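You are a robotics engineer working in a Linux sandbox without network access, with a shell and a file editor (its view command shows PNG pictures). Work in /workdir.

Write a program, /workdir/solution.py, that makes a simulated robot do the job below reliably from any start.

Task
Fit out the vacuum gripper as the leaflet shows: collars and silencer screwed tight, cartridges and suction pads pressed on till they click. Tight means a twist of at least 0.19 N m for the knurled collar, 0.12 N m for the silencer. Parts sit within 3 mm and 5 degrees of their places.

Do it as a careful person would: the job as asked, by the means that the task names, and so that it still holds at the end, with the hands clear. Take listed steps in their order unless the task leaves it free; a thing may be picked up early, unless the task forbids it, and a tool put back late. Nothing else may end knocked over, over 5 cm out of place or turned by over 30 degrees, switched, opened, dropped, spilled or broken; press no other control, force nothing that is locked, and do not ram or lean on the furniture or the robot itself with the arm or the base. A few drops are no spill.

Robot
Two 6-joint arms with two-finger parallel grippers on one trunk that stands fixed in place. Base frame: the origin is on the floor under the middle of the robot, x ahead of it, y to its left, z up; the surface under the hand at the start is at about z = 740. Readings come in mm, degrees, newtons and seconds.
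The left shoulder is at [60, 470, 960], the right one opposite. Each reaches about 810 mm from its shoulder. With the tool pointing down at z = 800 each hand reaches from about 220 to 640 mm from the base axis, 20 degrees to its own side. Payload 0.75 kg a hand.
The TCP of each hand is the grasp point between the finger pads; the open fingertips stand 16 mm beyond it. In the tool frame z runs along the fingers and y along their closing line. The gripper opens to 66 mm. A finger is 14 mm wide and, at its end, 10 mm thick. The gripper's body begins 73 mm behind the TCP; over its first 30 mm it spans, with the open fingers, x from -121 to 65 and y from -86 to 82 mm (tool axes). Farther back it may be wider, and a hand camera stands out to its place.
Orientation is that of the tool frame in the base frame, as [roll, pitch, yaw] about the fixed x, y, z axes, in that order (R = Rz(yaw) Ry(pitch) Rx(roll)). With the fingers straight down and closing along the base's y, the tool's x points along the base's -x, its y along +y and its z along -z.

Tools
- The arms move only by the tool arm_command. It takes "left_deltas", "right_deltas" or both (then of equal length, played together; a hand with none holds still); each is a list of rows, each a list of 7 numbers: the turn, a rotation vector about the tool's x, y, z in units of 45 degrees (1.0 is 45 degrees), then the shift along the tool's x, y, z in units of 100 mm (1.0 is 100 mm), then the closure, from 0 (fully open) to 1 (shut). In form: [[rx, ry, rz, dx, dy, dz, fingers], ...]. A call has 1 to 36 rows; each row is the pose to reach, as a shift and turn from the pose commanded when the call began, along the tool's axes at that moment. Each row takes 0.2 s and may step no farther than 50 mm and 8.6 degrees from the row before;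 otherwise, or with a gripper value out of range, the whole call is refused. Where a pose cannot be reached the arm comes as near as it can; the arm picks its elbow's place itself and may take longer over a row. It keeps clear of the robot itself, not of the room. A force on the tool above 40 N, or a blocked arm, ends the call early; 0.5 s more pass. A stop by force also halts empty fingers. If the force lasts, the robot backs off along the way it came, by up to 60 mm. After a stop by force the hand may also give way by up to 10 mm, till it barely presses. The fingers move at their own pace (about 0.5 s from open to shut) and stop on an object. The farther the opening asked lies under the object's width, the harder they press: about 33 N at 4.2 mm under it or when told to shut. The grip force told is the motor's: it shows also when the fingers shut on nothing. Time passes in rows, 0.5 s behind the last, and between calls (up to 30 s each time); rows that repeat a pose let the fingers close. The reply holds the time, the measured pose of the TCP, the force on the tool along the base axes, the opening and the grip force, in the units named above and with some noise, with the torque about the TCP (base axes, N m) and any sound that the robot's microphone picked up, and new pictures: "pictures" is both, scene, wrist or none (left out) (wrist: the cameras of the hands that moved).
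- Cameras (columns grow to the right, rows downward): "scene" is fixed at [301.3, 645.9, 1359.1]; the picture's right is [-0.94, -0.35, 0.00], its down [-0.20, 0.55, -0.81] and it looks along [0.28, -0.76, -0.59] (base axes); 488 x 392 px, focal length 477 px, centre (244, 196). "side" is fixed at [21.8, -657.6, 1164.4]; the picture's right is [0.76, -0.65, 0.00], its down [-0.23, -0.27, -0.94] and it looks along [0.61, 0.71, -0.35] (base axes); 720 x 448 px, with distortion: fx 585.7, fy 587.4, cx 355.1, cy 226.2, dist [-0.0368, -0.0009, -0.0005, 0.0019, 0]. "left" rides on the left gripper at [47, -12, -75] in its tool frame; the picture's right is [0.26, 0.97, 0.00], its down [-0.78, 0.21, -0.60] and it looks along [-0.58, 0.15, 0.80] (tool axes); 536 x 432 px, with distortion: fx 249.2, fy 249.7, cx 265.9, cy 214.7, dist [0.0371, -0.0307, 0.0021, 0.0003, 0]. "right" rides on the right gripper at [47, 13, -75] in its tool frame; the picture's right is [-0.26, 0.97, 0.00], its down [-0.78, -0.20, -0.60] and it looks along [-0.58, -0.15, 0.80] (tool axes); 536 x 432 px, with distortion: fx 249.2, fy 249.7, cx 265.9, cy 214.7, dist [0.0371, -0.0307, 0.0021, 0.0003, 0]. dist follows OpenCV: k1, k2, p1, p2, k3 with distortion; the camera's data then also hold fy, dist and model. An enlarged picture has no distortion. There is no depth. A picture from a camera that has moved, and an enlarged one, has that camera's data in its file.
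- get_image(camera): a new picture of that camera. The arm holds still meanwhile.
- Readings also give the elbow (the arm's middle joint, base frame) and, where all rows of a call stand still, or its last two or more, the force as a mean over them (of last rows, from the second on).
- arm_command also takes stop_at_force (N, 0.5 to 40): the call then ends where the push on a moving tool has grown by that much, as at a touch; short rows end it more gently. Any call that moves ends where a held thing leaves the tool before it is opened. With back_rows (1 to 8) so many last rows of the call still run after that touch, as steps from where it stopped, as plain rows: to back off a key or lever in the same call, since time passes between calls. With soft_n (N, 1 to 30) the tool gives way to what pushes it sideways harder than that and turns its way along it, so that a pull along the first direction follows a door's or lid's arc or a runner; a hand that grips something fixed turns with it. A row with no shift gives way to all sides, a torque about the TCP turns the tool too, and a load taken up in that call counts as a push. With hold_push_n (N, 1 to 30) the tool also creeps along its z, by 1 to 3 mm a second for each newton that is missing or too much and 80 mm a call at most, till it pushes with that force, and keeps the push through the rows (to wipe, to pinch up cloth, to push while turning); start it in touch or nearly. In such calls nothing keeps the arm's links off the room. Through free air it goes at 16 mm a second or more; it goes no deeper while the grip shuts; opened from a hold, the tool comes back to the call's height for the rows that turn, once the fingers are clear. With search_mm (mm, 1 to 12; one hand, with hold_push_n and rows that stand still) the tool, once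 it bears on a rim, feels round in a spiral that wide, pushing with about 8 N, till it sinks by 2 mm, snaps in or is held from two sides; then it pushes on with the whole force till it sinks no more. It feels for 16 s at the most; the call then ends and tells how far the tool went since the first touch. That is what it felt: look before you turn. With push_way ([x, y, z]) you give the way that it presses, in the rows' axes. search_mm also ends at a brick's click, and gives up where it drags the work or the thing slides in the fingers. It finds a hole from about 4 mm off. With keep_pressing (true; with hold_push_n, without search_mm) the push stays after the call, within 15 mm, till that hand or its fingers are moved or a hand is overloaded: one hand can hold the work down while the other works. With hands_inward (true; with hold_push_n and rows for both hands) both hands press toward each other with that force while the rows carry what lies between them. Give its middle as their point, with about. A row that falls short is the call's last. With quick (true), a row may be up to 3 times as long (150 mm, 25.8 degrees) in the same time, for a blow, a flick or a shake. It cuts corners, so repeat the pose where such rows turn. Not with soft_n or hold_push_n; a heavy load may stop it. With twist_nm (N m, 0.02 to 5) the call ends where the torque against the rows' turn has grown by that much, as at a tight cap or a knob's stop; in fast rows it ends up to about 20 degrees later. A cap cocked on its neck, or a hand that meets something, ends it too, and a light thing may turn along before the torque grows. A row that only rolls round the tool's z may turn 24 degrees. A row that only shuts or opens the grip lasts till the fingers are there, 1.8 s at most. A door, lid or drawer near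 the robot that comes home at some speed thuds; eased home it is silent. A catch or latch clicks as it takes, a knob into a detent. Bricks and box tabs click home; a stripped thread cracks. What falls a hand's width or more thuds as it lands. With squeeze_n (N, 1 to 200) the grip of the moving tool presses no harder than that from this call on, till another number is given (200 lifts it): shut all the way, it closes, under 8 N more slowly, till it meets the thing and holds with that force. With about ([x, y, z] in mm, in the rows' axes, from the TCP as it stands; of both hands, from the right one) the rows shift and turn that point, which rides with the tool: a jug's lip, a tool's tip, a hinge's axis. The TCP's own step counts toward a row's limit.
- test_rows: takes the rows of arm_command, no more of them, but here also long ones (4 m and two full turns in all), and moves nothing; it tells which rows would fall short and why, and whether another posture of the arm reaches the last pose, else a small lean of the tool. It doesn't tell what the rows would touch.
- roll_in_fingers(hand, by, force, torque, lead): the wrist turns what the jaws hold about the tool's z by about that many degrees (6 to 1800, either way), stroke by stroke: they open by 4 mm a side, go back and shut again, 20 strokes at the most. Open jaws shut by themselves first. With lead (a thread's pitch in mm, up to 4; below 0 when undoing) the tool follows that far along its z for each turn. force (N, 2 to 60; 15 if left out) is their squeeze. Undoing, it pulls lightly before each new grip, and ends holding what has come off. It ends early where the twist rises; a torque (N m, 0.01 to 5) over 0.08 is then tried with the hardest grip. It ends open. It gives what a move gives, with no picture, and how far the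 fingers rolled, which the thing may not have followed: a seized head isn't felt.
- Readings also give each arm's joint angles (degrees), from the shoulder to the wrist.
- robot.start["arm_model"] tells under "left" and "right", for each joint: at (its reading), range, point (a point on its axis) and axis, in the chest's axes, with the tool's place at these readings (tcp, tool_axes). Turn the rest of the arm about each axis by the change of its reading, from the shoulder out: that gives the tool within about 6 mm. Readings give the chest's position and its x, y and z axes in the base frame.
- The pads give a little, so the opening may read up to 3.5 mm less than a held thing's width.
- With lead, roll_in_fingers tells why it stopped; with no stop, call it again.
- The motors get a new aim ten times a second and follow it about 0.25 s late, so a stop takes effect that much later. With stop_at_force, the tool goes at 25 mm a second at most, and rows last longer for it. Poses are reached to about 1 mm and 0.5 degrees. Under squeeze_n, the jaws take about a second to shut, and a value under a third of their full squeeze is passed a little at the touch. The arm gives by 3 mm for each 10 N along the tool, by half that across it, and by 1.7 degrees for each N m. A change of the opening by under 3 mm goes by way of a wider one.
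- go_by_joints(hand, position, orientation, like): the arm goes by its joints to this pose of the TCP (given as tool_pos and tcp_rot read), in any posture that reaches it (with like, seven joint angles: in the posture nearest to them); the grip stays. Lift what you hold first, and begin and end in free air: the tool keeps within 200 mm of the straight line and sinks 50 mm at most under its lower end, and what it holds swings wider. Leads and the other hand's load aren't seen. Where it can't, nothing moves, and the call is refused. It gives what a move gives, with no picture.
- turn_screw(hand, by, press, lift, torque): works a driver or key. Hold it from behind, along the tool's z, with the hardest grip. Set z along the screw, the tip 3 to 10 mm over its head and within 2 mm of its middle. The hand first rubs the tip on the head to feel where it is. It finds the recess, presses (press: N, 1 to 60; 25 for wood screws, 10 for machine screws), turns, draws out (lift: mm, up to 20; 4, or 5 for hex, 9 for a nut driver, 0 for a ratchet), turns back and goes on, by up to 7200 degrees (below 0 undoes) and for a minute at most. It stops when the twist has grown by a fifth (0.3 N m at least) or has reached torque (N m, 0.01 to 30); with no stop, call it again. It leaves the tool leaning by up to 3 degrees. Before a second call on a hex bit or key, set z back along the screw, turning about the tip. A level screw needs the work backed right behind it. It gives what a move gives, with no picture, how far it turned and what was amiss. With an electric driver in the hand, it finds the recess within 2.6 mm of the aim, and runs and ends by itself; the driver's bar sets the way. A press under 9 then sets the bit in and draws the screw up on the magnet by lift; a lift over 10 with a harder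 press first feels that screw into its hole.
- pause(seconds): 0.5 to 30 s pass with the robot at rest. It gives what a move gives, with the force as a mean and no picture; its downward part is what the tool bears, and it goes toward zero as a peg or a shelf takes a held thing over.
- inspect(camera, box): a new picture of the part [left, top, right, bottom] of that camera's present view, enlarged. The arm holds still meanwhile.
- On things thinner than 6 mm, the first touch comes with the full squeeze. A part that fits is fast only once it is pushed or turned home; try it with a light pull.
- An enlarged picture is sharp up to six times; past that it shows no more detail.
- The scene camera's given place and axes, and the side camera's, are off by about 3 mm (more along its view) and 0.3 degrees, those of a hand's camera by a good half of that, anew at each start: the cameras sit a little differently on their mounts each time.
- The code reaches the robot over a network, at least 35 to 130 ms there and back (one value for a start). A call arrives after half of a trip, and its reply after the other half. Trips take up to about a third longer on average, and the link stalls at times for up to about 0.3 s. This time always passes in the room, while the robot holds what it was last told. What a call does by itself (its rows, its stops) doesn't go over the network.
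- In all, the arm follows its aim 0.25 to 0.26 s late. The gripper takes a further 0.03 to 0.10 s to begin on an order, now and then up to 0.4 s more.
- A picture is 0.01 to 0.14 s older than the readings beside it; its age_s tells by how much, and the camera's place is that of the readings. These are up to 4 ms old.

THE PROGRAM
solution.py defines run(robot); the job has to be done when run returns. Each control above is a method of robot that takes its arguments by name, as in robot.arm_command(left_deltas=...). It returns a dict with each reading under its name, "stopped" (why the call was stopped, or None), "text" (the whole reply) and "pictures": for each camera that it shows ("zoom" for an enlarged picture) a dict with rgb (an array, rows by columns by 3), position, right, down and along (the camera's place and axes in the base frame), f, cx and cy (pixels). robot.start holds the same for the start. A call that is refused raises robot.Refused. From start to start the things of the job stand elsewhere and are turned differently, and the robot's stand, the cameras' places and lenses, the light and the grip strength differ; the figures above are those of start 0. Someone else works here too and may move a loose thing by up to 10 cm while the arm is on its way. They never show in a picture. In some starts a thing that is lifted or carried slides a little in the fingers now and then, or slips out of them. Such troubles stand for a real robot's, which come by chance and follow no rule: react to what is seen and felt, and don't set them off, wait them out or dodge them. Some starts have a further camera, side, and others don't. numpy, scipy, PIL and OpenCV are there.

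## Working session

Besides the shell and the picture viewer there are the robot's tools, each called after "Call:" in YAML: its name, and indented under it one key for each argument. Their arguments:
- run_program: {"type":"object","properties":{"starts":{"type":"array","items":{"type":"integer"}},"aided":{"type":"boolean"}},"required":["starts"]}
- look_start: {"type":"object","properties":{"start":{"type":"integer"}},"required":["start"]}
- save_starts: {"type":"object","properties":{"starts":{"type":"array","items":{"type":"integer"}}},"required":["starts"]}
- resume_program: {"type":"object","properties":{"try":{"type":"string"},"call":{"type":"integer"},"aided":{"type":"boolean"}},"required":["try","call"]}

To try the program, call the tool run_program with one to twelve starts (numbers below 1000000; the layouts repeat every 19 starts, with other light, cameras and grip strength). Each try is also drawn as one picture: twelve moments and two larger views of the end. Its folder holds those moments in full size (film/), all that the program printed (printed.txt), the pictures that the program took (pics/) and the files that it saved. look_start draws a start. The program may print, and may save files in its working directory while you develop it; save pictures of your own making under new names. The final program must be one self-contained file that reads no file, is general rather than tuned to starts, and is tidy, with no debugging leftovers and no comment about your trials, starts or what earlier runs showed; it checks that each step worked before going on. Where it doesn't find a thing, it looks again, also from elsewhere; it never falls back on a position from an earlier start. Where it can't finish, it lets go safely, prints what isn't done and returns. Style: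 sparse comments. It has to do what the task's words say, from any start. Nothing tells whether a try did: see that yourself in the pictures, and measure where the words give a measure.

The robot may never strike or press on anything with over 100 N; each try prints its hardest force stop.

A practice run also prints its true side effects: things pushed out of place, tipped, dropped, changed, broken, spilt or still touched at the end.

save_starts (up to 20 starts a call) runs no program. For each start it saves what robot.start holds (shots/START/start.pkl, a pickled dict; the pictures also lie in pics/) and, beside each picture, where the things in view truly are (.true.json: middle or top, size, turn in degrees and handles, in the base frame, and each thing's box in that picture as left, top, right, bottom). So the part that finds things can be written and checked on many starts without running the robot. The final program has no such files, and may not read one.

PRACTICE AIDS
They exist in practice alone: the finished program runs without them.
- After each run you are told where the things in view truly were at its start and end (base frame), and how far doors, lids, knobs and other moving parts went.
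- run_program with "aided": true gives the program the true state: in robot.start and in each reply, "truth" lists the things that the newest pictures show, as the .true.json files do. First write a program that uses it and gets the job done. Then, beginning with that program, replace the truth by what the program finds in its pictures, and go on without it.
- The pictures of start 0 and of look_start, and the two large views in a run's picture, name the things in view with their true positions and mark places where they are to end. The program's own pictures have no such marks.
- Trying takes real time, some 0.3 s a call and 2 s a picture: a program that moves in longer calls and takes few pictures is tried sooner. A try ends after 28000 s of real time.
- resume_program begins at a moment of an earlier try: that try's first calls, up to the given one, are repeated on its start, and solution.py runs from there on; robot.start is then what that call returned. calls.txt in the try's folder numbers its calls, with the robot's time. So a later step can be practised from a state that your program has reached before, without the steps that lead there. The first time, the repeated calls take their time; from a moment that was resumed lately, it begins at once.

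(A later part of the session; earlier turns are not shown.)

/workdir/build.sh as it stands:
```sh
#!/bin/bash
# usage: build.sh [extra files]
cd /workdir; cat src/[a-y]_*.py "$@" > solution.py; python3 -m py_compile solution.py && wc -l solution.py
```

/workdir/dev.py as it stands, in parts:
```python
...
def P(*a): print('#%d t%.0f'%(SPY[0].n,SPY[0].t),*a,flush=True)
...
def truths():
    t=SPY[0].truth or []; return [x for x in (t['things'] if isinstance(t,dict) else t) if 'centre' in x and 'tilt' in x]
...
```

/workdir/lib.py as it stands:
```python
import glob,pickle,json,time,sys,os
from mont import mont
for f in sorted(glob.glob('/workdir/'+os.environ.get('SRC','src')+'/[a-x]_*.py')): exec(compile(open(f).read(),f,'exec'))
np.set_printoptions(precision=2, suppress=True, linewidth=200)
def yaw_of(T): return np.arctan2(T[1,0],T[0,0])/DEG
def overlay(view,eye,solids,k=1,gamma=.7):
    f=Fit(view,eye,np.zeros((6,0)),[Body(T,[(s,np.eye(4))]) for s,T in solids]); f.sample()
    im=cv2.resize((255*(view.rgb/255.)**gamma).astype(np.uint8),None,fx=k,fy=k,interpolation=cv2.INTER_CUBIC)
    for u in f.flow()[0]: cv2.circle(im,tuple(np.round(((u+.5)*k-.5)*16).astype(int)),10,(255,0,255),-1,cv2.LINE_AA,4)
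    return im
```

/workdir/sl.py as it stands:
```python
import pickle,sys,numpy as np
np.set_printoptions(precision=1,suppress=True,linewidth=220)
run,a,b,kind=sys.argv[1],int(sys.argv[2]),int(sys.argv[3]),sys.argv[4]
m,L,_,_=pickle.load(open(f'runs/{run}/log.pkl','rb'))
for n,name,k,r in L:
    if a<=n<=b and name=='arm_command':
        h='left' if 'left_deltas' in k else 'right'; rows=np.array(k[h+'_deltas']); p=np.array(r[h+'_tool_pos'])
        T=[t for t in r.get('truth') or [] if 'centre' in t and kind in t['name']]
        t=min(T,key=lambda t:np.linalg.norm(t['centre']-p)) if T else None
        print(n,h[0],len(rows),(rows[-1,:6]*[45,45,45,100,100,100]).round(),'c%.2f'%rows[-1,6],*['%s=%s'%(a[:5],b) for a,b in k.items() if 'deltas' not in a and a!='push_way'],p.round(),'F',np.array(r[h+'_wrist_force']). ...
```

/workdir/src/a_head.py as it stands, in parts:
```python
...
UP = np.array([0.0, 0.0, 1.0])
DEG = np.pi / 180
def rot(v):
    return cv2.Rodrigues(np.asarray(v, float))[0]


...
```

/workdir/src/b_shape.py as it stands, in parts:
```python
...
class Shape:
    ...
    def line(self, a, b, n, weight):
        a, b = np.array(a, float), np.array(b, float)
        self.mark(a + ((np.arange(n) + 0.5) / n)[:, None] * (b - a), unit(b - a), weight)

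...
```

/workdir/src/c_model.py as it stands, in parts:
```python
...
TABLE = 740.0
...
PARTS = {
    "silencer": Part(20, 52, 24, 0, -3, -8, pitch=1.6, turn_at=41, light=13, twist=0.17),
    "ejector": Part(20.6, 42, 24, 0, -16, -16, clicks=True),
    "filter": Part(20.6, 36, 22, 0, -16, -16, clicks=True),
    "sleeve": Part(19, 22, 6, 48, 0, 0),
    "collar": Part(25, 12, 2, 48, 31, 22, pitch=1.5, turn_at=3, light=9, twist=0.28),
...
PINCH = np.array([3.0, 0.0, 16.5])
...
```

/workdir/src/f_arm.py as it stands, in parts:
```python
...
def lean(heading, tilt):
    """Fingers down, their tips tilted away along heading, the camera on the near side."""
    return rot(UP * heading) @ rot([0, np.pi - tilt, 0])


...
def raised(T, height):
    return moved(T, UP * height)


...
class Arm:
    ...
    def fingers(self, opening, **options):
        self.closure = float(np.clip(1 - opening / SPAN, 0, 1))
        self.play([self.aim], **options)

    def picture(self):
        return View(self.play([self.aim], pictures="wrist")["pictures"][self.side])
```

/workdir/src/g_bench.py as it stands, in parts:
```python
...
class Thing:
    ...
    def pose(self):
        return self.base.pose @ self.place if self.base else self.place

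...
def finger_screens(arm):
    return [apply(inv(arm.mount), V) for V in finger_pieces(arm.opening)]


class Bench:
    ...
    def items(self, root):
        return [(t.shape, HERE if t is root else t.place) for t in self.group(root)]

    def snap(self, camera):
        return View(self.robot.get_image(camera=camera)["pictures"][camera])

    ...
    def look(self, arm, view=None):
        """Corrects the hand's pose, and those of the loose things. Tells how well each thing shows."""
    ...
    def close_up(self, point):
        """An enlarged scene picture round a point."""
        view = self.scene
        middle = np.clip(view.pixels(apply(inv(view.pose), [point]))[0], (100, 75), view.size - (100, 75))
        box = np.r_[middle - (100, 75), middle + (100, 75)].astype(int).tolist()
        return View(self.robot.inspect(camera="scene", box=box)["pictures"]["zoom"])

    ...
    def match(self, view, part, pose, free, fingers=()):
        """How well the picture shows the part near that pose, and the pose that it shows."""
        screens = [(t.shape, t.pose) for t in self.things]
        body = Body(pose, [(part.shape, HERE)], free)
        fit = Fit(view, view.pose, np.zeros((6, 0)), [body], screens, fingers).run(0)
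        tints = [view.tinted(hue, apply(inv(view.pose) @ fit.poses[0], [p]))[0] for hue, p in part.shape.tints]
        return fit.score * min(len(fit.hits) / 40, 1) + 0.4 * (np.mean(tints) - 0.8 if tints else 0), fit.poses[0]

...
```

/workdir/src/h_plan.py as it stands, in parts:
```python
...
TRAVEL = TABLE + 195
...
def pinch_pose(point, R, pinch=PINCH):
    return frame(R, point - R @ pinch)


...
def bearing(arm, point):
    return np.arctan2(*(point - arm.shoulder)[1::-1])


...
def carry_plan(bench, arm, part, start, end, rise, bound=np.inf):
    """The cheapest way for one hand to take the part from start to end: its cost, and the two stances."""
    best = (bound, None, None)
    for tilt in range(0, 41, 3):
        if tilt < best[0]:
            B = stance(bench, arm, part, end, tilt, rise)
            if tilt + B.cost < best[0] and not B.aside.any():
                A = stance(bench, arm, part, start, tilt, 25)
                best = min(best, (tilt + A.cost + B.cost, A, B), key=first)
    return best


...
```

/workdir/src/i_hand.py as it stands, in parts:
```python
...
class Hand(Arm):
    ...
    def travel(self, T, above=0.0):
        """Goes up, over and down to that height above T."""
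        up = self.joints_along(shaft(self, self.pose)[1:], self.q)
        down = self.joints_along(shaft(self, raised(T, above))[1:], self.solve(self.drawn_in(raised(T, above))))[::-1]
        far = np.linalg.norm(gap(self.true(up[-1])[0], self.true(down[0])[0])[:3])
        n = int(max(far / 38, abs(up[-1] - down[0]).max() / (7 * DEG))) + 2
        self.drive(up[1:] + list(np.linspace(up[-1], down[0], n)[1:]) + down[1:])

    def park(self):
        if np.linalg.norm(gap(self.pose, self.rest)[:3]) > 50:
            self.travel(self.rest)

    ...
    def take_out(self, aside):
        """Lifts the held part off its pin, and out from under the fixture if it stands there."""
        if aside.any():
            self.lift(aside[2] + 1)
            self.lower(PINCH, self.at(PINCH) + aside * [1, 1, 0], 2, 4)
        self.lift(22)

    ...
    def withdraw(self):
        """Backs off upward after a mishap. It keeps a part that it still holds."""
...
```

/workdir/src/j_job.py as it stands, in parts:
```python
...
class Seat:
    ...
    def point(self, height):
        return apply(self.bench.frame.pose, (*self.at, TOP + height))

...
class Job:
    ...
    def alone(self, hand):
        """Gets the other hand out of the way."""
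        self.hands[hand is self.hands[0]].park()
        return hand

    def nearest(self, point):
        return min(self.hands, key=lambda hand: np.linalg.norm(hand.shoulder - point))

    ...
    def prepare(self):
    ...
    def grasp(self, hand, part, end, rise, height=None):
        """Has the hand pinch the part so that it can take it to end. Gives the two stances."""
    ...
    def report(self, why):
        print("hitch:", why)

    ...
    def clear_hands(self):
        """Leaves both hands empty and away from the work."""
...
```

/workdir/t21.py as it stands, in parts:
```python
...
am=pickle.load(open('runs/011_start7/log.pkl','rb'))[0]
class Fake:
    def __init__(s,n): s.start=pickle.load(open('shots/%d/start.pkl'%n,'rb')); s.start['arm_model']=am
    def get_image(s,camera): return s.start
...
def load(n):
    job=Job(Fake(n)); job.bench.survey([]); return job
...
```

```bash
cd /workdir; python3 sl.py 020_start24 56 76 silencer | cut -c1-200; awk -F'[# ]' '($2>=915 && $2<=935)' runs/020_start8/out.txt | cut -c1-200; grep -E "gauge|done" runs/020_start28/out.txt | cut -c1-170 | sed -n 8,40p
```

```text
56 l 2 [-0. -0. -0. -2.  1. -2.] c0.52 [506.  20. 852.] F [ 10. -10.  -1.] o 32.0 g0 ([510, 20, 826], -29, 0)  
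57 l 2 [ 0.  0. -0. -0. -1. -2.] c0.52 [506.  21. 854.] F [ 11. -11.  -2.] o 32.0 g0 ([510, 20, 826], -29, 0)  
58 l 2 [ 0.  0. -0.  1. -2.  0.] c0.52 [507.  19. 858.] F [-2.  2. -2.] o 32.0 g0 ([510, 20, 826], -29, 0)  
59 l 2 [-0. -1. -0. -3.  1.  2.] c0.52 [508.  22. 860.] F [-4.  4. -2.] o 32.0 g0 ([510, 20, 826], -29, 0)  
60 l 2 [-1. -1.  0. -4.  8. 17.] c0.52 [507.  21. 853.] F [-6.  6.  0.] o 32.0 g0 ([510, 20, 826], -29, 0)  
61 l 1 [-0. -0.  0.  0.  0.  0.] c1.00 squee=13 [507.  23. 850.] F [-9.  9.  0.] o 20.8 g11 ([510, 20, 826], -28, 0)  
62 l 19 [ -0.   0. -80.   0.   0.  -0.] c1.00 twist=0.068 [508.  20. 851.] F [-0.  1. -0.] o 20.9 g12 ([510, 20, 825], 23, 0)  
63 l 1 [ 0. -0. -0.  0.  0.  0.] c0.52 [505.  22. 847.] F [ 5. -5. -0.] o 31.9 g0 ([510, 20, 825], 22, 0)  
64 l 13 [ 0. -0. 80.  0. -0.  0.] c0.52 twist=5.0 [492.   1. 850.] F [  8. -16.   2.] o 32.6 g2 ([510, 20, 825], -11, 0)  
65 l 2 [  0.  -0.  -2. -13. -17. -15.] c0.52 [486.   3. 849.] F [ 10. -21.  -3.] o 32.0 g0 ([510, 20, 824], -51, 0)  
66 l 2 [  1.  -0.  -2. -17. -19.  -1.] c0.52 [483.   5. 851.] F [ -9.  -8. -12.] o 31.0 g0 ([510, 20, 824], -75, 0)  
67 l 2 [  1.   0.  -2. -16. -22.  -1.] c0.52 [484.   3. 853.] F [ 1.  0. -0.] o 32.1 g0 ([510, 20, 824], -57, 0)  e is now the measured one
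68 l 1 [ 0. -0.  0.  0.  0.  0.] c0.52 [484.   3. 853.] F [ 3. -4.  0.] o 32.1 g0 ([510, 20, 824], -57, 0)  
69 l 2 [  1.   2.  -0.   7.  -7. -28.] c0.52 [485.   1. 868.] F [ 6. -7. -2.] o 32.0 g0 ([510, 20, 824], -57, 0)  
70 l 2 [  1.   1.  -0.   4.  -4. -19.] c0.52 [484.   1. 888.] F [  8. -10.  -2.] o 32.0 g0 ([510, 20, 824], -57, 0)  
71 l 3 [ -0.  -1.  -1.   8.  -9. -52.] c0.52 [482.   5. 958.] F [-8.  9. -1.] o 32.0 g0 ([510, 20, 824], -57, 0)  
72 r 1 [-0. -0. -0.  0.  0.  0.] c0.48 [ 184. -687. 1043.] F [-1.  1. -3.] o 33.5 g0 ([510, 20, 824], -57, 0)  
73 l 23 [  1.  -3. 140. -24. -19.  30.] c0.48 [506.  22. 912.] F [ 12. -12.   0.] o 33.8 g0 ([510, 20, 824], -57, 0)  
74 l 1 [ 0. -0. -0.  0.  0.  0.] c0.48 pictu=wrist [506.  24. 914.] F [ 10. -11.   1.] o 33.8 g0 ([510, 20, 824], -57, 0)  
75 l 4 [ 0.  2.  1. 17. -6. 48.] c0.48 [508.  20. 883.] F [ 1. -1.  2.] o 33.8 g0 ([510, 20, 824], -57, 0)  
76 l 1 [ 0. -0. -0.  0.  0.  0.] c0.48 pictu=wrist [507.  20. 883.] F [ 1. -0.  2.] o 33.8 g0 ([510, 20, 824], -57, 0)  
#915 t1625  look 0.76 n363 [-0.1 -0.  -0.7] [-0.1  0.1 -0.1] large pad 0.81 frame 0.59 pad board 0.71
#917 t1627   lower 2 calls [-0.5  0.6  2.4] F 2.6
#920 t1630   lower 3 calls [-0.6 -0.1  2.1] F 2.4
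#921 t1631   held o 38.6 [-1.7 -0.  -2.4]
#924 t1634   lift 3 calls [-0.3 -0.7 22.2] o 38.6
#924 t1634 INSERT large pad (-50, 88) tilt 39
#924 t1634 TROUBLE the right hand cannot reach there ['deliver', 'insert', 'bring', 'travel', 'joints_along', 'solve']
#929 t1639   lift 3 calls [-0.3 -1.5 25.1] o 38.6
#930 t1641 INSERT large pad (-50, 88) tilt 39
#932 t1645  look 0.67 n433 [-0.8  1.5 -2.6] [-0.1  0.   0.2] collar 0.57 frame 0.68 sleeve board 0.64
#932 t1645   grip 0.77 n80 [-1.2 -0.5  0.2] [2.7 0. ] o 38.6 true large su [457.0, 111.0, 909.0] d[1.4 5.  0.6] yaw 138.0 tilt 3
#934 t1647  look 0.66 n391 [ 0.2 -0.3  0.4] [-0.   0.   0.1] collar 0.62 frame 0.70 sleeve board 0.74
#934 t1647   grip 0.84 n83 [-0.2 -0.2  0.3] [0.9 0. ] o 38.6 true large su [459.0, 106.0, 880.0] d[0.6 4.7 0.9] yaw 138.0 tilt 1
#233 t384   gauge 0.70 n70 z-16.1 lean [0.8 0.7] home -16 true filter c [510.0, -24.0, 806.0] d[-4.  -5.3  0.1] yaw 101.0 tilt 2
#233 t384 done True
#265 t430   gauge 0.70 n45 z-1.1 lean [-0.1  0.1] home 0 true spacer s [559.0, 108.0, 815.0] d[-4.6 -5.2  1.1] yaw 78.0 tilt 0
#265 t430 done True
#297 t467   gauge 0.72 n44 z0.1 lean [-0.1 -0. ] home 0 true spacer s [460.0, 108.0, 815.0] d[-3.6 -5.1 -0.1] yaw 71.0 tilt 0
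#297 t467 done True
#347 t554   gauge 0.62 n39 z-0.4 lean [0.1 0. ] home 0 true spacer s [560.0, -68.0, 815.0] d[-3.8 -5.2  0.4] yaw 77.0 tilt 0
#347 t554 done True
#386 t607   gauge 0.71 n45 z-0.6 lean [-0.  0.] home 0 true spacer s [460.0, -68.0, 815.0] d[-3.8 -5.1  0.6] yaw 57.0 tilt 0
#386 t607 done True
#417 t647   gauge 0.78 n52 z31.0 lean [-0. -0.] home 22 true knurled  [560.0, 108.0, 841.0] d[-3.6 -5.2 -0. ] yaw 78.0 tilt 0
#420 t650   gauge 0.71 n48 z30.7 lean [-0.  0.] home 22 true knurled  [560.0, 108.0, 841.0] d[-3.6 -5.2  0.3] yaw 78.0 tilt 0
#497 t792   gauge 0.73 n43 z21.8 lean [-0.  0.] home 22 true knurled  [560.0, 108.0, 832.0] d[-3.6 -5.2  0.2] yaw 67.0 tilt 0
#497 t792 done True
#522 t825   gauge 0.70 n53 z32.5 lean [ 0.1 -0. ] home 22 true knurled  [460.0, 108.0, 841.0] d[-3.6 -5.1 -1.5] yaw 68.0 tilt 0
#525 t828   gauge 0.66 n50 z30.2 lean [0. 0.] home 22 true knurled  [460.0, 108.0, 841.0] d[-3.6 -5.1  0.8] yaw 68.0 tilt 0
#586 t947   gauge 0.77 n45 z22.3 lean [-0.  0.] home 22 true knurled  [460.0, 108.0, 832.0] d[-3.6 -5.1 -0.3] yaw 56.0 tilt 0
#586 t947 done True
#644 t1045   gauge 0.66 n51 z30.2 lean [-0.   0.1] home 22 true knurled  [560.0, -68.0, 841.0] d[-3.8 -5.2  0.8] yaw 18.0 tilt 0
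#647 t1048   gauge 0.64 n50 z29.8 lean [-0.1  0. ] home 22 true knurled  [560.0, -68.0, 841.0] d[-3.8 -5.2  1.2] yaw 18.0 tilt 0
#724 t1198   gauge 0.70 n43 z21.2 lean [0.  0.1] home 22 true knurled  [560.0, -68.0, 832.0] d[-3.8 -5.2  0.8] yaw 11.0 tilt 0
#724 t1198 done True
#761 t1249   gauge 0.75 n53 z31.2 lean [-0.1  0.1] home 22 true knurled  [460.0, -68.0, 841.0] d[-3.8 -5.1 -0.2] yaw 58.0 tilt 0
#767 t1267   gauge 0.66 n50 z30.0 lean [-0.  0.] home 22 true knurled  [460.0, -68.0, 841.0] d[-3.8 -5.1  1. ] yaw 58.0 tilt 0
#839 t1400   gauge 0.71 n44 z21.2 lean [0.1 0.1] home 22 true knurled  [460.0, -68.0, 832.0] d[-3.8 -5.1  0.8] yaw 48.0 tilt 0
#839 t1400 done True
#904 t1496   gauge 0.83 n82 z36.2 lean [ 3.8 -2.8] home 36 true large su [561.0, 107.0, 858.0] d[-3.8 -5.3 -0.2] yaw 177.0 tilt 5
#925 t1519   gauge 0.85 n76 z36.4 lean [-1.1  1. ] home 36 true large su [560.0, 108.0, 859.0] d[-3.3 -5.5  0.6] yaw 177.0 tilt 1
#925 t1519 done True
#984 t1613   gauge 0.84 n78 z35.0 lean [ 1. -1.] home 36 true large su [460.0, 108.0, 858.0] d[-3.9 -4.7  1. ] yaw 151.0 tilt 2
#984 t1613 done True
#1020 t1661   gauge 0.74 n96 z35.6 lean [2.  2.5] home 36 true small su [561.0, -68.0, 858.0] d[-3.4 -5.9  0.4] yaw 76.0 tilt 4
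#1047 t1689   gauge 0.73 n88 z36.6 lean [-3.   0.7] home 36 true small su [559.0, -68.0, 858.0] d[-3.8 -5.4 -0.6] yaw 76.0 tilt 3
```

```bash
cd /workdir; sed -i 's/^class Fake:/class Fake:\n    Refused=KeyError/' t21.py; (python3 t21.py 0 1 2 3 4 5 6 7 8 9 > o1.txt 2>&1 &) ; timeout 560 python3 t21.py 17 10 11 12 13 14 15 16 18 > o2.txt 2>&1; cat o1.txt o2.txt
```

```text
0 69s sil r27 Sl17/140 | eje r12(-110,0)l12 | fil r18 | sle l15 | sle l12 | sle l18(-110,-45)r21 | sle l30 | col l15 Sl12/140 | col l0 Sl0/140 | col l0(-110,0)r21 Sr18/140 | col l30 Sr0/140 | lar r0(-110,-30)l18 | lar r0(-110,-30)l6 | sma r21 | sma r3
1 43s sil r15 Sl1/140 | eje r21 | fil r12 | sle l0 | sle l0 | sle l33 | sle l18 | col l0 Sl0/140 | col l0 Sl0/140 | col l33 Sr0/140 | col l18 Sr0/140 | lar r0(-110,0)l0 | lar r24 | sma r3 | sma r9
2 49s sil r30 Sl17/140 | eje r33(-110,-45)l12 | fil r24 | sle l15 | sle l0 | sle l15(-110,-60)r24 | sle l30 | col l15 Sl12/140 | col l0 Sl0/140 | col l0(-110,0)r24 Sr19/140 | col l30 Sr0/140 | lar r0(-110,-75)l18 | lar r9(-110,0)l0 | sma r24 | sma r6
3 47s sil r30 Sl15/140 | eje r33(-110,-45)l12 | fil r21 | sle l15 | sle l0 | sle l0(-110,0)r24 | sle l27 | col l15 Sl11/140 | col l0 Sl0/140 | col l0(-110,0)r24 Sr20/140 | col l27 Sr0/140 | lar r0(-110,-75)l15 | lar r39 | sma r24 | sma r9
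4 63s sil r0 Sr0/140 | eje r0 | fil r0 | sle l12 | sle l0 | sle l0(-110,30)r0 | sle l0(-110,30)r0 | col l12 Sl8/140 | col l0 Sl0/140 | col r15 Sr0/140 | col r30 Sr0/140 | lar r18 | lar r3 | sma r0 | sma r0
5 51s sil r27 Sl16/140 | eje r27(-110,-45)l12 | fil r18 | sle l15 | sle l0 | sle l0(-110,0)r21 | sle l27 | col l15 Sl11/140 | col l0 Sl0/140 | col l0(-110,0)r21 Sr18/140 | col l30 Sr0/140 | lar r0(-110,-30)l15 | lar r6(-110,0)l0 | sma r21 | sma r3
6 68s sil r30 Sl19/140 | eje r6(-110,-15)l12 | fil r21 | sle l18 | sle l12 | sle l24(-110,-30)r24 | sle l30 | col l18 Sl13/140 | col l0 Sl0/140 | col l0(-110,15)r24 Sr20/140 | col l33 Sr0/140 | lar r0(-110,-45)l18 | lar r6(-110,-15)l3 | sma r24 | sma r6
7 47s sil r0 Sr0/140 | eje r3 | fil r0 | sle l0 | sle l0 | sle l0(-110,15)r0 | sle l21 | col l0 Sl0/140 | col l0 Sl0/140 | col l33 Sr0/140 | col l21 Sr0/140 | lar r21 | lar r9 | sma r0 | sma r0
17 80s sil r36 Sl17/140 | eje r39(-110,-30)l12 | fil r33 | sle l15 | sle l0 | sle l0(-110,0)r21 | sle l30 | col l15 Sl12/140 | col l0 Sl0/140 | col l0(-110,0)r21 Sr18/140 | col l30 Sr0/140 | lar r0(-110,-30)l18 | lar r39 | sma r21 | sma r6
10 62s sil r27 Sl17/140 | eje r9(-80,-15)l12 | fil r18 | sle l18 | sle l9 | sle l24(-110,-45)r21 | sle l30 | col l18 Sl12/140 | col l0 Sl0/140 | col l0(-110,0)r21 Sr17/140 | col l30 Sr0/140 | lar r0(-110,-30)l18 | lar r0(-110,-30)l6 | sma r21 | sma r3
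11 84s sil r27 Sl18/140 | eje r21(-110,-45)l12 | fil r18 | sle l18 | sle l3 | sle l24*14(-110,-60)r24 | sle l30 | col l18 Sl13/140 | col l0 Sl0/140 | col l0(-110,0)r24 Sr19/140 | col l30 Sr0/140 | lar r0(-110,-45)l18 | lar r6(-110,-15)l3 | sma r24 | sma r3
12 21s sil r30 Sl0/140 | eje r21(-80,-150)l0 | fil r24 | sle l0 | sle l0 | sle l9 | sle l12 | col l0 Sl0/140 | col l0 Sl0/140 | col l9 Sl5/140 | col l0 Sl0/140 | lar l33 | lar l39 | sma r24 | sma r9
13 79s sil r27 Sl18/140 | eje r24(-110,-30)l12 | fil r21 | sle l18 | sle l0 | sle l0(-110,0)r21 | sle l30 | col l18 Sl13/140 | col l0 Sl0/140 | col l15(-110,-30)r24 Sr18/140 | col l30 Sr0/140 | lar r0(-110,-45)l18 | lar r39 | sma r24 | sma r3
14 49s sil r27 Sl17/140 | eje r24(-110,-60)l12 | fil r18 | sle l15 | sle l0 | sle l0(-110,0)r21 | sle l30 | col l15 Sl11/140 | col l0 Sl0/140 | col l0(-110,0)r21 Sr18/140 | col l30 Sr0/140 | lar r0(-110,-45)l15 | lar r6(-110,0)l0 | sma r21 | sma r3
15 26s sil r0 Sr0/140 | eje r0 | fil r0 | sle r9 | sle l3 | sle r18 | sle r30 | col r0 Sr0/140 | col l3 Sl0/140 | col r0 Sr0/140 | col r18 Sr0/140 | lar r0 | lar r0 | sma r0 | sma r0
16 29s sil r27 Sl0/140 | eje r18(-110,-60)l0 | fil r18 | sle l0 | sle l0 | sle l27 | sle l12 | col l0 Sl0/140 | col l0 Sl0/140 | col l30 Sr14/140 | col l12 Sr0/140 | lar r0(-110,-45)l0 | lar r3(-110,-30)l0 | sma r18 | sma r12
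18 62s sil r27 Sl17/140 | eje r9(-80,-15)l12 | fil r18 | sle l15 | sle l0 | sle l0(-110,0)r21 | sle l30 | col l15 Sl12/140 | col l0 Sl0/140 | col l0(-110,0)r21 Sr17/140 | col l30 Sr0/140 | lar r0(-110,-30)l18 | lar r6(-110,0)l0 | sma r21 | sma r3
```

```bash
cd /workdir; python3 sl.py 020_start21 422 432 knurled | cut -c1-220; echo; python3 sl.py 020_start24 1684 1694 knurled | cut -c1-220; grep -n -B3 -A3 "left the" runs/019_start12/out.txt | cut -c1-200 | head -40; python3 - <<'E'
import re,glob,numpy as np
for f in sorted(glob.glob('/workdir/runs/0[12][09]_start*/out.txt')):
    for l in open(f):
        m=re.match(r'#(\d+) t\d+\s+grip (\S+) n\d+ \[(.*?)\] \[(.*?)\] o (\S+) true (\S+)',l)
        if m:
            d=np.array(m[3].split(),float); a=np.array(m[4].split(),float)
            if np.linalg.norm(d)>2.6 or np.linalg.norm(a)>5 or float(m[2])<0.45: print(f.split('/')[3],l[:150].strip())
E
```

```text
422 l 2 [-0. -0. -0. -0.  2.  3.] c0.41 [453. 244. 774.] F [-2.  0.  1.] o 38.6 g0 ([454, 235, 760], 69, 0)  
423 l 2 [-0. -0. -0. -1.  0.  0.] c0.41 [455. 244. 773.] F [-0.  0.  3.] o 38.6 g0 ([454, 235, 760], 69, 0)  
424 l 1 [-0. -0.  0.  0.  0.  0.] c1.00 squee=200 [454. 242. 773.] F [-0.  1.  3.] o 23.3 g30 ([454, 235, 760], 69, 0)  
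425 l 2 [  0.  -1.   0.  -8.  -1. -14.] c1.00 [454. 244. 777.] F [ 2. -2. -5.] o 23.3 g30 ([453, 236, 763], 70, 0)  
426 l 2 [ 0. -0.  0. -2. -3. -5.] c1.00 [454. 242. 782.] F [ 5. -2. -4.] o 23.3 g30 ([454, 235, 770], 70, 0)  
427 l 2 [ 0. -0.  0. -2. -0. -6.] c1.00 [455. 242. 788.] F [ 3. -1. -5.] o 23.3 g30 ([454, 235, 776], 70, 0)  
428 l 2 [ 0. -0.  0. -2. -0. -6.] c1.00 [454. 242. 796.] F [ 3. -0. -4.] o 23.3 g30 ([454, 235, 783], 70, 0)  
429 l 18 [   3.    2.    6. -172.  -73.  -44.] c1.00 [456. 233. 946.] F [ 6. -4. -1.] o 0.0 g24 ([445, 222, 760], 129, 0)  e is now the measured one
430 l 1 [-0. -0.  0.  0.  0.  0.] c1.00 [456. 233. 945.] F [ 5. -3. -0.] o 0.0 g23 ([445, 222, 760], 129, 0)  
431 r 1 [ 0. -0. -0.  0.  0.  0.] c0.50 [ 177. -686. 1036.] F [-1.  1. -4.] o 33.3 g0 ([445, 222, 760], 129, 0)  
432 l 18 [ -14.   10.  -89.  394.  264. -241.] c1.00 [ 182.  685. 1038.] F [2. 5. 2.] o 0.0 g24 ([475, 291, 760], 69, 0)  

1684 l 2 [-0.  0. -0.  5.  1.  8.] c0.41 [455. 163. 776.] F [-2.  0.  3.] o 39.5 g0 ([461, 167, 760], 88, 0)  
1685 l 2 [-0. -0. -0.  1.  0.  2.] c0.41 [454. 163. 775.] F [-1.  0.  2.] o 39.5 g0 ([461, 167, 760], 88, 0)  
1686 l 2 [-0.  0. -0.  2.  0.  1.] c0.41 [454. 164. 773.] F [-1.  1.  2.] o 39.5 g0 ([461, 167, 760], 88, 0)  
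1687 l 1 [-0. -0.  0.  0.  0.  0.] c1.00 squee=200 [454. 164. 773.] F [-1.  1.  1.] o 23.5 g23 ([461, 168, 760], 88, 0)  
1688 l 2 [ -0.  -1.  -0. -12.   1. -13.] c1.00 [453. 165. 776.] F [ 3. -4. -6.] o 23.5 g23 ([461, 168, 764], 88, 0)  
1689 l 2 [ 0. -0.  0. -3. -1. -5.] c1.00 [455. 166. 782.] F [ 4. -1. -5.] o 23.5 g23 ([461, 169, 770], 88, 0)  
1690 l 2 [ 0. -0.  0. -3. -1. -5.] c1.00 [453. 165. 787.] F [ 2. -2. -5.] o 23.5 g22 ([461, 168, 775], 88, 0)  
1691 l 2 [-0. -0. -0. -4.  0. -6.] c1.00 [453. 166. 795.] F [ 1. -1. -6.] o 0.0 g17 ([461, 167, 760], 78, 0)  
1692 l 1 [ 0. -0. -0.  0.  0.  0.] c1.00 [453. 164. 796.] F [-2.  0. -0.] o 0.0 g17 ([461, 167, 760], 78, 0)  e is now the measured one
1693 l 1 [-0.  0.  0.  0.  0.  0.] c1.00 [453. 164. 796.] F [-0.  2. -1.] o 0.0 g17 ([461, 167, 760], 78, 0)  
1694 l 2 [ -0.  -1.  -0. -12.   1. -14.] c1.00 [454. 164. 807.] F [ 5. -3. -4.] o 0.0 g17 ([461, 167, 760], 78, 0)  
312-#581 t841   held o 24.1 [0.2 0.  0.8]
313-#585 t845   lift 4 calls [-0.4  0.6 22.1] o 24.1
314-#585 t845 INSERT collar (-50, 88) tilt 0
315:#586 t847 !! None stopped in row 8 (left hand): the held thing left the tool; the commanded pose is now the measured one
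316:#586 t847 TROUBLE stopped in row 8 (left hand): the held thing left the tool; the commanded pose is now the measured one ['deliver', 'insert', 'bring', 'travel', 'drive', 'play']
317-#590 t853 boards moved [array([-1.1, -0.3,  0.2]), array([ 0.5, -0.6, -0. ])]
318-#590 t853 SEARCH collar [440.7 323.2 908.3]
319-#591 t853   sightings [(np.float64(0.4), [430.0, 314.0, 766.0], 0), (np.float64(0.35), [438.0, 322.0, 754.0], 1), (np.float64(0.34), [435.0, 317.0, 766.0], 0), (np.float64(0.01), [337.0, 268.0, 76
019_start0 #144 t273   grip 0.73 n51 [ 2.  -0.1  2.4] [ 0.3 -2.4] o 19.0 true ejector  [400.0, 21.0, 794.0] d[-0.4  1.4 -2. ] yaw 124.0 tilt 0
019_start1 #31 t75   grip 0.55 n40 [-3.5 -0.2  1.6] [-0.1  0.1] o 18.4 true silencer [411.0, 24.0, 870.0] d[-5.1  4.2 -0.6] yaw 123.0 tilt 1
019_start1 #50 t110   grip 0.58 n40 [-0.1 -0.  -0.8] [ 0.3 -6.7] o 18.4 true silencer [412.0, 20.0, 842.0] d[-3.3  5.9 -1.6] yaw 125.0 tilt 12
019_start10 #47 t107   grip 0.69 n50 [ 1.  -0.1 -0.9] [-0.5 16.2] o 18.7 true silencer [510.0, 20.0, 827.0] d[-2.6  3.1  1.7] yaw 119.0 tilt 0
019_start10 #909 t1606   grip 0.40 n80 [-0.3 -0.1 -0. ] [-2.2  1.4] o 39.9 true large su [458.0, 109.0, 905.0] d[0.1 2.7 1.6] yaw 128.0 tilt 3
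019_start10 #911 t1608   grip 0.69 n83 [-0.2 -1.  -0.1] [-5.3  0.5] o 39.9 true large su [462.0, 104.0, 879.0] d[-0.8  2.8  1.1] yaw 128.0 tilt 6
019_start11 #98 t171   grip 0.54 n30 [3.2 0.1 0.5] [ 0.3 22.6] o 17.6 true silencer [526.0, 11.0, 819.0] d[-5.6  1.1  0.1] yaw 48.0 tilt 84
019_start11 #493 t968   grip 0.67 n51 [-0.7  0.2  3.7] [0.7 3.7] o 17.8 true spacer s [456.0, -70.0, 900.0] d[-6.9  2.9  3.2] yaw 34.0 tilt 1
019_start12 #934 t1441   grip 0.84 n55 [-2.3  0.  -1.6] [ 0.  -1.1] o 40.3 true large su [464.0, 208.0, 913.0] d[ 0.7 -2.   0.6] yaw 129.0 tilt 0
019_start12 #1053 t1604   grip 0.76 n82 [ 1.6 -0.1 -0.6] [-0.1  5. ] o 28.3 true small su [461.0, 33.0, 866.0] d[ 0.3 -1.8  0.8] yaw 72.0 tilt 5
019_start13 #74 t152   grip 0.71 n41 [-2.9 -0.   0.6] [  0.3 -13.4] o 18.6 true silencer [510.0, 25.0, 839.0] d[-4.9  2.7 -1.1] yaw 124.0 tilt 15
019_start13 #85 t181   grip 0.64 n41 [-0.4 -0.   0.6] [0.4 7.2] o 18.4 true silencer [510.0, 20.0, 827.0] d[-5.   1.6 -0.4] yaw 126.0 tilt 0
019_start13 #109 t222   grip 0.70 n39 [-1.4 -0.  -1.2] [ -0.7 -13.7] o 18.2 true silencer [514.0, 18.0, 844.0] d[-4.2  3.5 -1.4] yaw 132.0 tilt 16
019_start13 #129 t247   grip 0.63 n41 [-1.2  0.1 -1. ] [  0.3 -13.5] o 18.6 true silencer [506.0, 16.0, 827.0] d[-3.9  3.  -1.7] yaw 127.0 tilt 26
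019_start13 #153 t307   grip 0.65 n43 [-2.6  0.  -2.5] [  0.3 -11.8] o 18.4 true silencer [503.0, 13.0, 825.0] d[-1.7  5.1 -2.3] yaw 128.0 tilt 43
019_start13 #175 t342   grip 0.71 n24 [ 0.4 -0.1 -2.1] [-0.2 -6.3] o 18.4 true silencer [410.0, -86.0, 850.0] d[ 1.2  8.3 -5.8] yaw 124.0 tilt 24
019_start13 #551 t886   grip 0.69 n48 [-1.   0.3  4.4] [0.7 3.8] o 16.9 true spacer s [457.0, -68.0, 897.0] d[-7.6  6.2  3.7] yaw 107.0 tilt 1
019_start3 #368 t606   grip 0.67 n45 [-1.7  0.2  4.1] [0.6 3.4] o 16.4 true spacer s [459.0, -68.0, 900.0] d[-4.1 -6.4  2.4] yaw 60.0 tilt 1
019_start3 #504 t840   grip 0.65 n33 [-2.1  0.2 -2. ] [0.3 0.2] o 22.5 true knurled  [462.0, 104.0, 900.0] d[-2.8 -9.2  0.6] yaw 72.0 tilt 0
019_start8 #384 t624   grip 0.66 n48 [-1.9  0.2  3.8] [0.5 3.3] o 16.8 true spacer s [460.0, -68.0, 905.0] d[-1.3  8.5  3.6] yaw 59.0 tilt 1
020_start11 #359 t617   grip 0.64 n51 [-0.3  0.3  3.9] [0.7 3.8] o 18.0 true spacer s [456.0, -68.0, 894.0] d[-6.2  2.2  2.4] yaw 33.0 tilt 1
020_start13 #1463 t2545   grip 0.84 n80 [-2.9 -0.3 -0.9] [ 0.6 -0.8] o 38.9 true large su [460.0, 112.0, 913.0] d[-5.2  1.7  0.5] yaw 136.0 tilt 1
020_start14 #330 t557   grip 0.63 n49 [-1.4  0.2  4. ] [0.6 3.6] o 17.8 true spacer s [458.0, -68.0, 897.0] d[-1.1  2.8  2.9] yaw 76.0 tilt 1
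020_start17 #315 t588   grip 0.67 n49 [-1.7  0.2  4.6] [0.6 3.5] o 18.0 true spacer s [457.0, -65.0, 898.0] d[-2.3  5.5  3.7] yaw 84.0 tilt 1
020_start21 #393 t624   grip 0.69 n50 [-2.6  0.2  3.6] [0.6 4. ] o 16.7 true spacer s [453.0, -72.0, 901.0] d[-9.   2.8  1.9] yaw 57.0 tilt 0
020_start24 #407 t668   grip 0.65 n48 [-3.4  0.2  3.5] [0.8 3. ] o 17.2 true spacer s [457.0, -71.0, 904.0] d[-4.   0.6  3.2] yaw 63.0 tilt 1
020_start25 #277 t454   grip 0.64 n44 [-2.1  0.3  5.7] [1.  0.8] o 17.1 true spacer s [399.0, -43.0, 789.0] d[-1.6  0.9  3.5] yaw 63.0 tilt 3
020_start25 #341 t558   grip 0.67 n47 [-1.5  0.3  4.3] [0.6 3.6] o 17.6 true spacer s [458.0, -69.0, 897.0] d[-1.7  0.2  2.7] yaw 72.0 tilt 1
020_start28 #364 t585   grip 0.70 n48 [-1.8  0.2  3.8] [0.6 3.8] o 17.1 true spacer s [458.0, -70.0, 897.0] d[-5.8 -2.2  3. ] yaw 55.0 tilt 1
020_start31 #363 t570   grip 0.69 n34 [-2.1  0.1 -1.9] [ 0.1 -0.2] o 23.7 true knurled  [463.0, 203.0, 896.0] d[ 9.1 -2.9  1.7] yaw 58.0 tilt 0
020_start31 #1078 t1769   grip 0.76 n66 [-1.7 -0.3 -2. ] [ 0.8 -0.1] o 27.9 true small su [361.0, 31.0, 921.0] d[ 9.2 -2.4 -0.8] yaw 91.0 tilt 2
020_start8 #283 t483   grip 0.57 n43 [-3.   0.3  7.6] [1.  3.5] o 17.7 true spacer s [399.0, -27.0, 792.0] d[-0.4  9.5  7.8] yaw 42.0 tilt 0
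020_start8 #611 t1057   grip 0.57 n36 [ 1.8 -0.1  2.2] [-0.  2.] o 23.5 true knurled  [399.0, 20.0, 780.0] d[ 2.2  5.  -2.3] yaw 24.0 tilt 2
```

```bash
cd /workdir; python3 - <<'E'
import pickle,numpy as np
m,L,_,E=pickle.load(open('runs/020_start31/log.pkl','rb'))
for k,v in m['left'].items(): print(k,v)
for n,name,k,r in L:
    if n in (774,776,786):
        print(n,name)
        for t in r['truth']:
            if 'large' in t['name'] or 'centre' not in t or 'pad' not in t['name'] and 'coll' not in t['name'] and 'spac' not in t['name']: print('  ',t)
E
grep -E "^#[0-9]+ t[0-9]+ SET" runs/020_start31/out.txt runs/020_start17/out.txt; python3 sl.py 020_start17 246 254 spacer | cut -c1-200; ls runs/020_start31/pics | sed -n '95,112p'
```

```text
at [29.63, 3.71, 0.0, 89.19, 0.16, 88.01, 29.39]
range [[-175.0, 175.0], [-104.0, 70.0], [0.0, 0.0], [2.0, 178.0], [-175.0, 175.0], [-105.0, 126.0], [-175.0, 175.0]]
point [[60.0, 470.0, -48.1], [60.0, 470.0, 0.0], [60.0, 470.0, 0.0], [128.5, 431.0, 295.5], [302.2, 332.2, 285.4], [389.0, 282.9, 280.3], [387.4, 283.4, 175.6]]
axis [[0.0, 0.0, -1.0], [0.4944, 0.8692, 0.0], [0.0, 0.0, 0.0], [0.4944, 0.8692, 0.0], [-0.8681, 0.4938, 0.0507], [0.4943, 0.8693, -0.0027], [0.0151, -0.0055, 0.9999]]
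slides [False, False, False, False, False, False, False]
tcp [386.0, 284.0, 80.6]
tool_axes [[-0.9999, 0.0033, 0.0144], [0.0034, 1.0, 0.0054], [-0.0143, 0.0055, -0.9999]]
774 arm_command
   {'name': 'large suction pad', 'centre': [513.0, -96.0, 772.0], 'size': [42.0, 42.0, 36.0], 'yaw': 67.0, 'tilt': 0, 'foot_top_z': [754.0, 790.0]}
   {'name': 'large suction pad', 'centre': [302.0, -29.0, 758.0], 'size': [42.0, 42.0, 36.0], 'yaw': 86.0, 'tilt': 0, 'foot_top_z': [740.0, 776.0]}
   {'name': 'silencer', 'centre': [410.0, 120.0, 822.0], 'size': [21.0, 21.0, 52.0], 'yaw': 83.0, 'tilt': 0, 'foot_top_z': [796.0, 848.0]}
   {'name': 'ejector cartridge', 'centre': [410.0, 164.0, 809.0], 'size': [21.0, 21.0, 42.0], 'yaw': 101.0, 'tilt': 2, 'foot_top_z': [788.0, 831.0]}
   {'name': 'filter cartridge', 'centre': [410.0, 76.0, 806.0], 'size': [21.0, 21.0, 36.0], 'yaw': 97.0, 'tilt': 1, 'foot_top_z': [788.0, 825.0]}
776 arm_command
   {'name': 'large suction pad', 'centre': [513.0, -96.0, 772.0], 'size': [42.0, 42.0, 36.0], 'yaw': 67.0, 'tilt': 0, 'foot_top_z': [754.0, 790.0]}
   {'name': 'large suction pad', 'centre': [349.0, -61.0, 758.0], 'size': [42.0, 42.0, 36.0], 'yaw': 31.0, 'tilt': 180, 'foot_top_z': [740.0, 776.0]}
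   {'name': 'silencer', 'centre': [410.0, 120.0, 822.0], 'size': [21.0, 21.0, 52.0], 'yaw': 83.0, 'tilt': 0, 'foot_top_z': [796.0, 848.0]}
   {'name': 'ejector cartridge', 'centre': [410.0, 164.0, 809.0], 'size': [21.0, 21.0, 42.0], 'yaw': 101.0, 'tilt': 2, 'foot_top_z': [788.0, 831.0]}
   {'name': 'filter cartridge', 'centre': [410.0, 76.0, 806.0], 'size': [21.0, 21.0, 36.0], 'yaw': 97.0, 'tilt': 1, 'foot_top_z': [788.0, 825.0]}
786 inspect
   {'name': 'large suction pad', 'centre': [513.0, -96.0, 772.0], 'size': [42.0, 42.0, 36.0], 'yaw': 67.0, 'tilt': 0, 'foot_top_z': [754.0, 790.0]}
   {'name': 'large suction pad', 'centre': [349.0, -61.0, 758.0], 'size': [42.0, 42.0, 36.0], 'yaw': 31.0, 'tilt': 180, 'foot_top_z': [740.0, 776.0]}
   {'name': 'silencer', 'centre': [410.0, 120.0, 822.0], 'size': [21.0, 21.0, 52.0], 'yaw': 83.0, 'tilt': 0, 'foot_top_z': [796.0, 848.0]}
   {'name': 'ejector cartridge', 'centre': [410.0, 164.0, 809.0], 'size': [21.0, 21.0, 42.0], 'yaw': 101.0, 'tilt': 2, 'foot_top_z': [788.0, 831.0]}
   {'name': 'filter cartridge', 'centre': [410.0, 76.0, 806.0], 'size': [21.0, 21.0, 36.0], 'yaw': 97.0, 'tilt': 1, 'foot_top_z': [788.0, 825.0]}
   {'name': 'brown mailer right front ear', 'centre': [307.0, -675.0, 741.0], 'handles': [[310.0, -689.0, 741.0]], 'moves': 'turns', 'axis': [-1.0, 0.0, 0.0], 'pivot': [304.0, -655.0, 741.0], 'now': -0.0, 'shut_open': [90.0, 0.0]}
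runs/020_start31/out.txt:#111 t230 SET [321.5 -27.9 740. ] tilt 21
runs/020_start31/out.txt:#762 t1282 SET [291.5 -28.  740. ] tilt 0
runs/020_start31/out.txt:#973 t1624 SET [291.5 -28.  740. ] tilt 6
runs/020_start17/out.txt:#238 t461 SET [399.8  17.9 740. ] tilt 0
runs/020_start17/out.txt:#572 t1012 SET [399.8  17.9 740. ] tilt 0
runs/020_start17/out.txt:#842 t1476 SET [399.8 -27.1 740. ] tilt 0
246 l 1 [0. 0. 0. 0. 0. 0.] c0.50 [404.  16. 761.] F [ 2. -4. -0.] o 32.6 g0 ([399, 22, 751], 147, 0)  
247 l 36 [  -2.    0.  -84.  511.  496. -269.] c0.50 [ 213.  695. 1043.] F [3. 4. 2.] o 32.6 g0 ([460, 108, 815], 73, 0)  
248 l 1 [-0.  0. -5. 22. 26.  7.] c0.50 [ 178.  692. 1036.] F [2. 4. 2.] o 32.6 g0 ([460, 108, 815], 73, 0)  
249 r 35 [ -18.  -14. -100.  485.  513.  250.] c0.50 [403.   8. 824.] F [0. 1. 2.] o 33.3 g0 ([399, 22, 751], 147, 0)  
250 r 1 [0. 0. 0. 0. 0. 0.] c0.50 pictu=wrist [402.   8. 825.] F [-0. -1.  1.] o 33.3 g0 ([399, 22, 751], 147, 0)  
251 r 4 [ 0. -1.  0. 13. -0. 31.] c0.50 [403.   9. 789.] F [1. 1. 2.] o 33.3 g0 ([427, 89, 751], 149, 0)  
252 r 1 [0. 0. 0. 0. 0. 0.] c0.50 pictu=wrist [403.   8. 789.] F [1. 1. 2.] o 33.3 g0 ([427, 89, 751], 149, 0)  
253 l 1 [0. 0. 0. 0. 0. 0.] c0.50 [ 177.  690. 1037.] F [1. 2. 1.] o 32.6 g0 ([460, 108, 815], 73, 0)  
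254 r 1 [0. 0. 0. 0. 0. 0.] c0.50 [402.   8. 789.] F [1. 1. 3.] o 33.3 g0 ([427, 89, 751], 149, 0)  
139_right.json
139_right.png
141_right.json
141_right.png
152_left.json
152_left.png
154_left.json
154_left.png
171_left.json
171_left.png
173_left.json
173_left.png
188_left.json
188_left.png
192_right.json
192_right.png
194_right.json
194_right.png
```

```bash
cd /workdir; cat > e11.py <<'E'

def pack(view): return dict(rgb=view.rgb,pose=view.pose,focal=view.focal,centre=view.centre,dist=view.dist)
def state(b): return [(t.kind,t.place,b.things.index(t.base) if t.base else None) for t in b.things]
def main(robot):
    rng=np.random.default_rng(int(abs(robot.start['left_tool_pos'][0]*1000+robot.start['right_tool_pos'][1]*10)))
    job=Job(robot); job.prepare(); b=job.bench; out=[]; first_scene=pack(b.first_scene)
    for kind in rng.permutation(list(PARTS)):
        try:
            seats=[s for s in job.seats if s.kind==kind]; seat=seats[rng.integers(len(seats))]
            for h in job.hands: h.park()
            before=pack(b.snap('scene')); old=[(t['name'],t['centre']) for t in truths()]
            parts=[t for t in b.things if t.kind==kind]; part=parts[rng.integers(len(parts))]
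            hand=job.nearest(part.pose[:3,3]); src=part.pose[:3,3].copy()
            A,B=job.grasp(hand,part,src,14); hand.take_out(A.aside)
            u=rng.choice([0,0,0.3,0.6,0.9]); p=src+u*(seat.point(0)-src); p[2]=TRAVEL if u else rng.uniform(830,TRAVEL)
            hand.line(*([raised(hand.pose,p[2]-hand.at(PINCH)[2])]+([pinch_pose(p,hand.pose[:3,:3])] if u else [])),mm=25)
            drop=hand.at(hand.foot); hand.held=None; hand.fingers(66); robot.pause(seconds=3); hand.withdraw(); hand.park()
            rec=dict(kind=str(kind),drop=drop,before=before,first=first_scene,state=state(b),seat=seat.at,views=[])
            b.scene=b.snap('scene'); rec['scene']=pack(b.scene)
            new=lambda:[t for t in truths() if kind.split()[0] in t['name'] and not any(n==t['name'] and np.linalg.norm(np.subtract(c,t['centre']))<2.5 for n,c in old)]
            T=new(); rec['in_scene']=bool(T)
            rec['zoom0']=pack(b.close_up(drop*[1,1,0]+UP*TABLE))
            at=np.array(T[0]['centre']) if T else drop*[1,1,0]+UP*TABLE
            if T: rec['zoom']=pack(b.close_up(at+np.r_[rng.uniform(-40,40,2),0]))
            for k,(z,turn,tilt) in enumerate(((TRAVEL+40,0,0),(TRAVEL-20,rng.choice([-50,50]),0),(TRAVEL-20,0,20))):
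                hand=job.alone(job.nearest(at)); hand.closure=0.0
                R=lean(bearing(hand,at)+turn*DEG,tilt*DEG); p=at*[1,1,0]+UP*z+np.r_[rng.uniform(-10,10,2),0]
                p-=(np.tan((tilt+12)*DEG)*(z-TABLE+90)-45)*(rot(UP*(bearing(hand,at)+turn*DEG))[:,0])
                hand.travel(pinch_pose(p,R)); v=hand.picture(); ok=bool(b.look(hand,v)); v.pose=hand.pose@hand.mount
                rec['views'].append((pack(v),finger_screens(hand),ok))
                T=new() or T
                if T: at=np.array(T[0]['centre'])
            rec['truth']=T; rec['all']=truths(); out.append(rec)
            P('DROP',kind,drop,[(t['centre'],t['yaw'],t['tilt']) for t in T],rec['in_scene'])
        except job.faults as why:
            job.report(why); job.clear_hands()
        pickle.dump(out,open('drops.pkl','wb'))
E
sed -i 's/for tilt in range(0, 41, 3):/for tilt in range(0, 52, 3):/' src/h_plan.py; ./build.sh dev.py e11.py
```

```text
1775 solution.py
```

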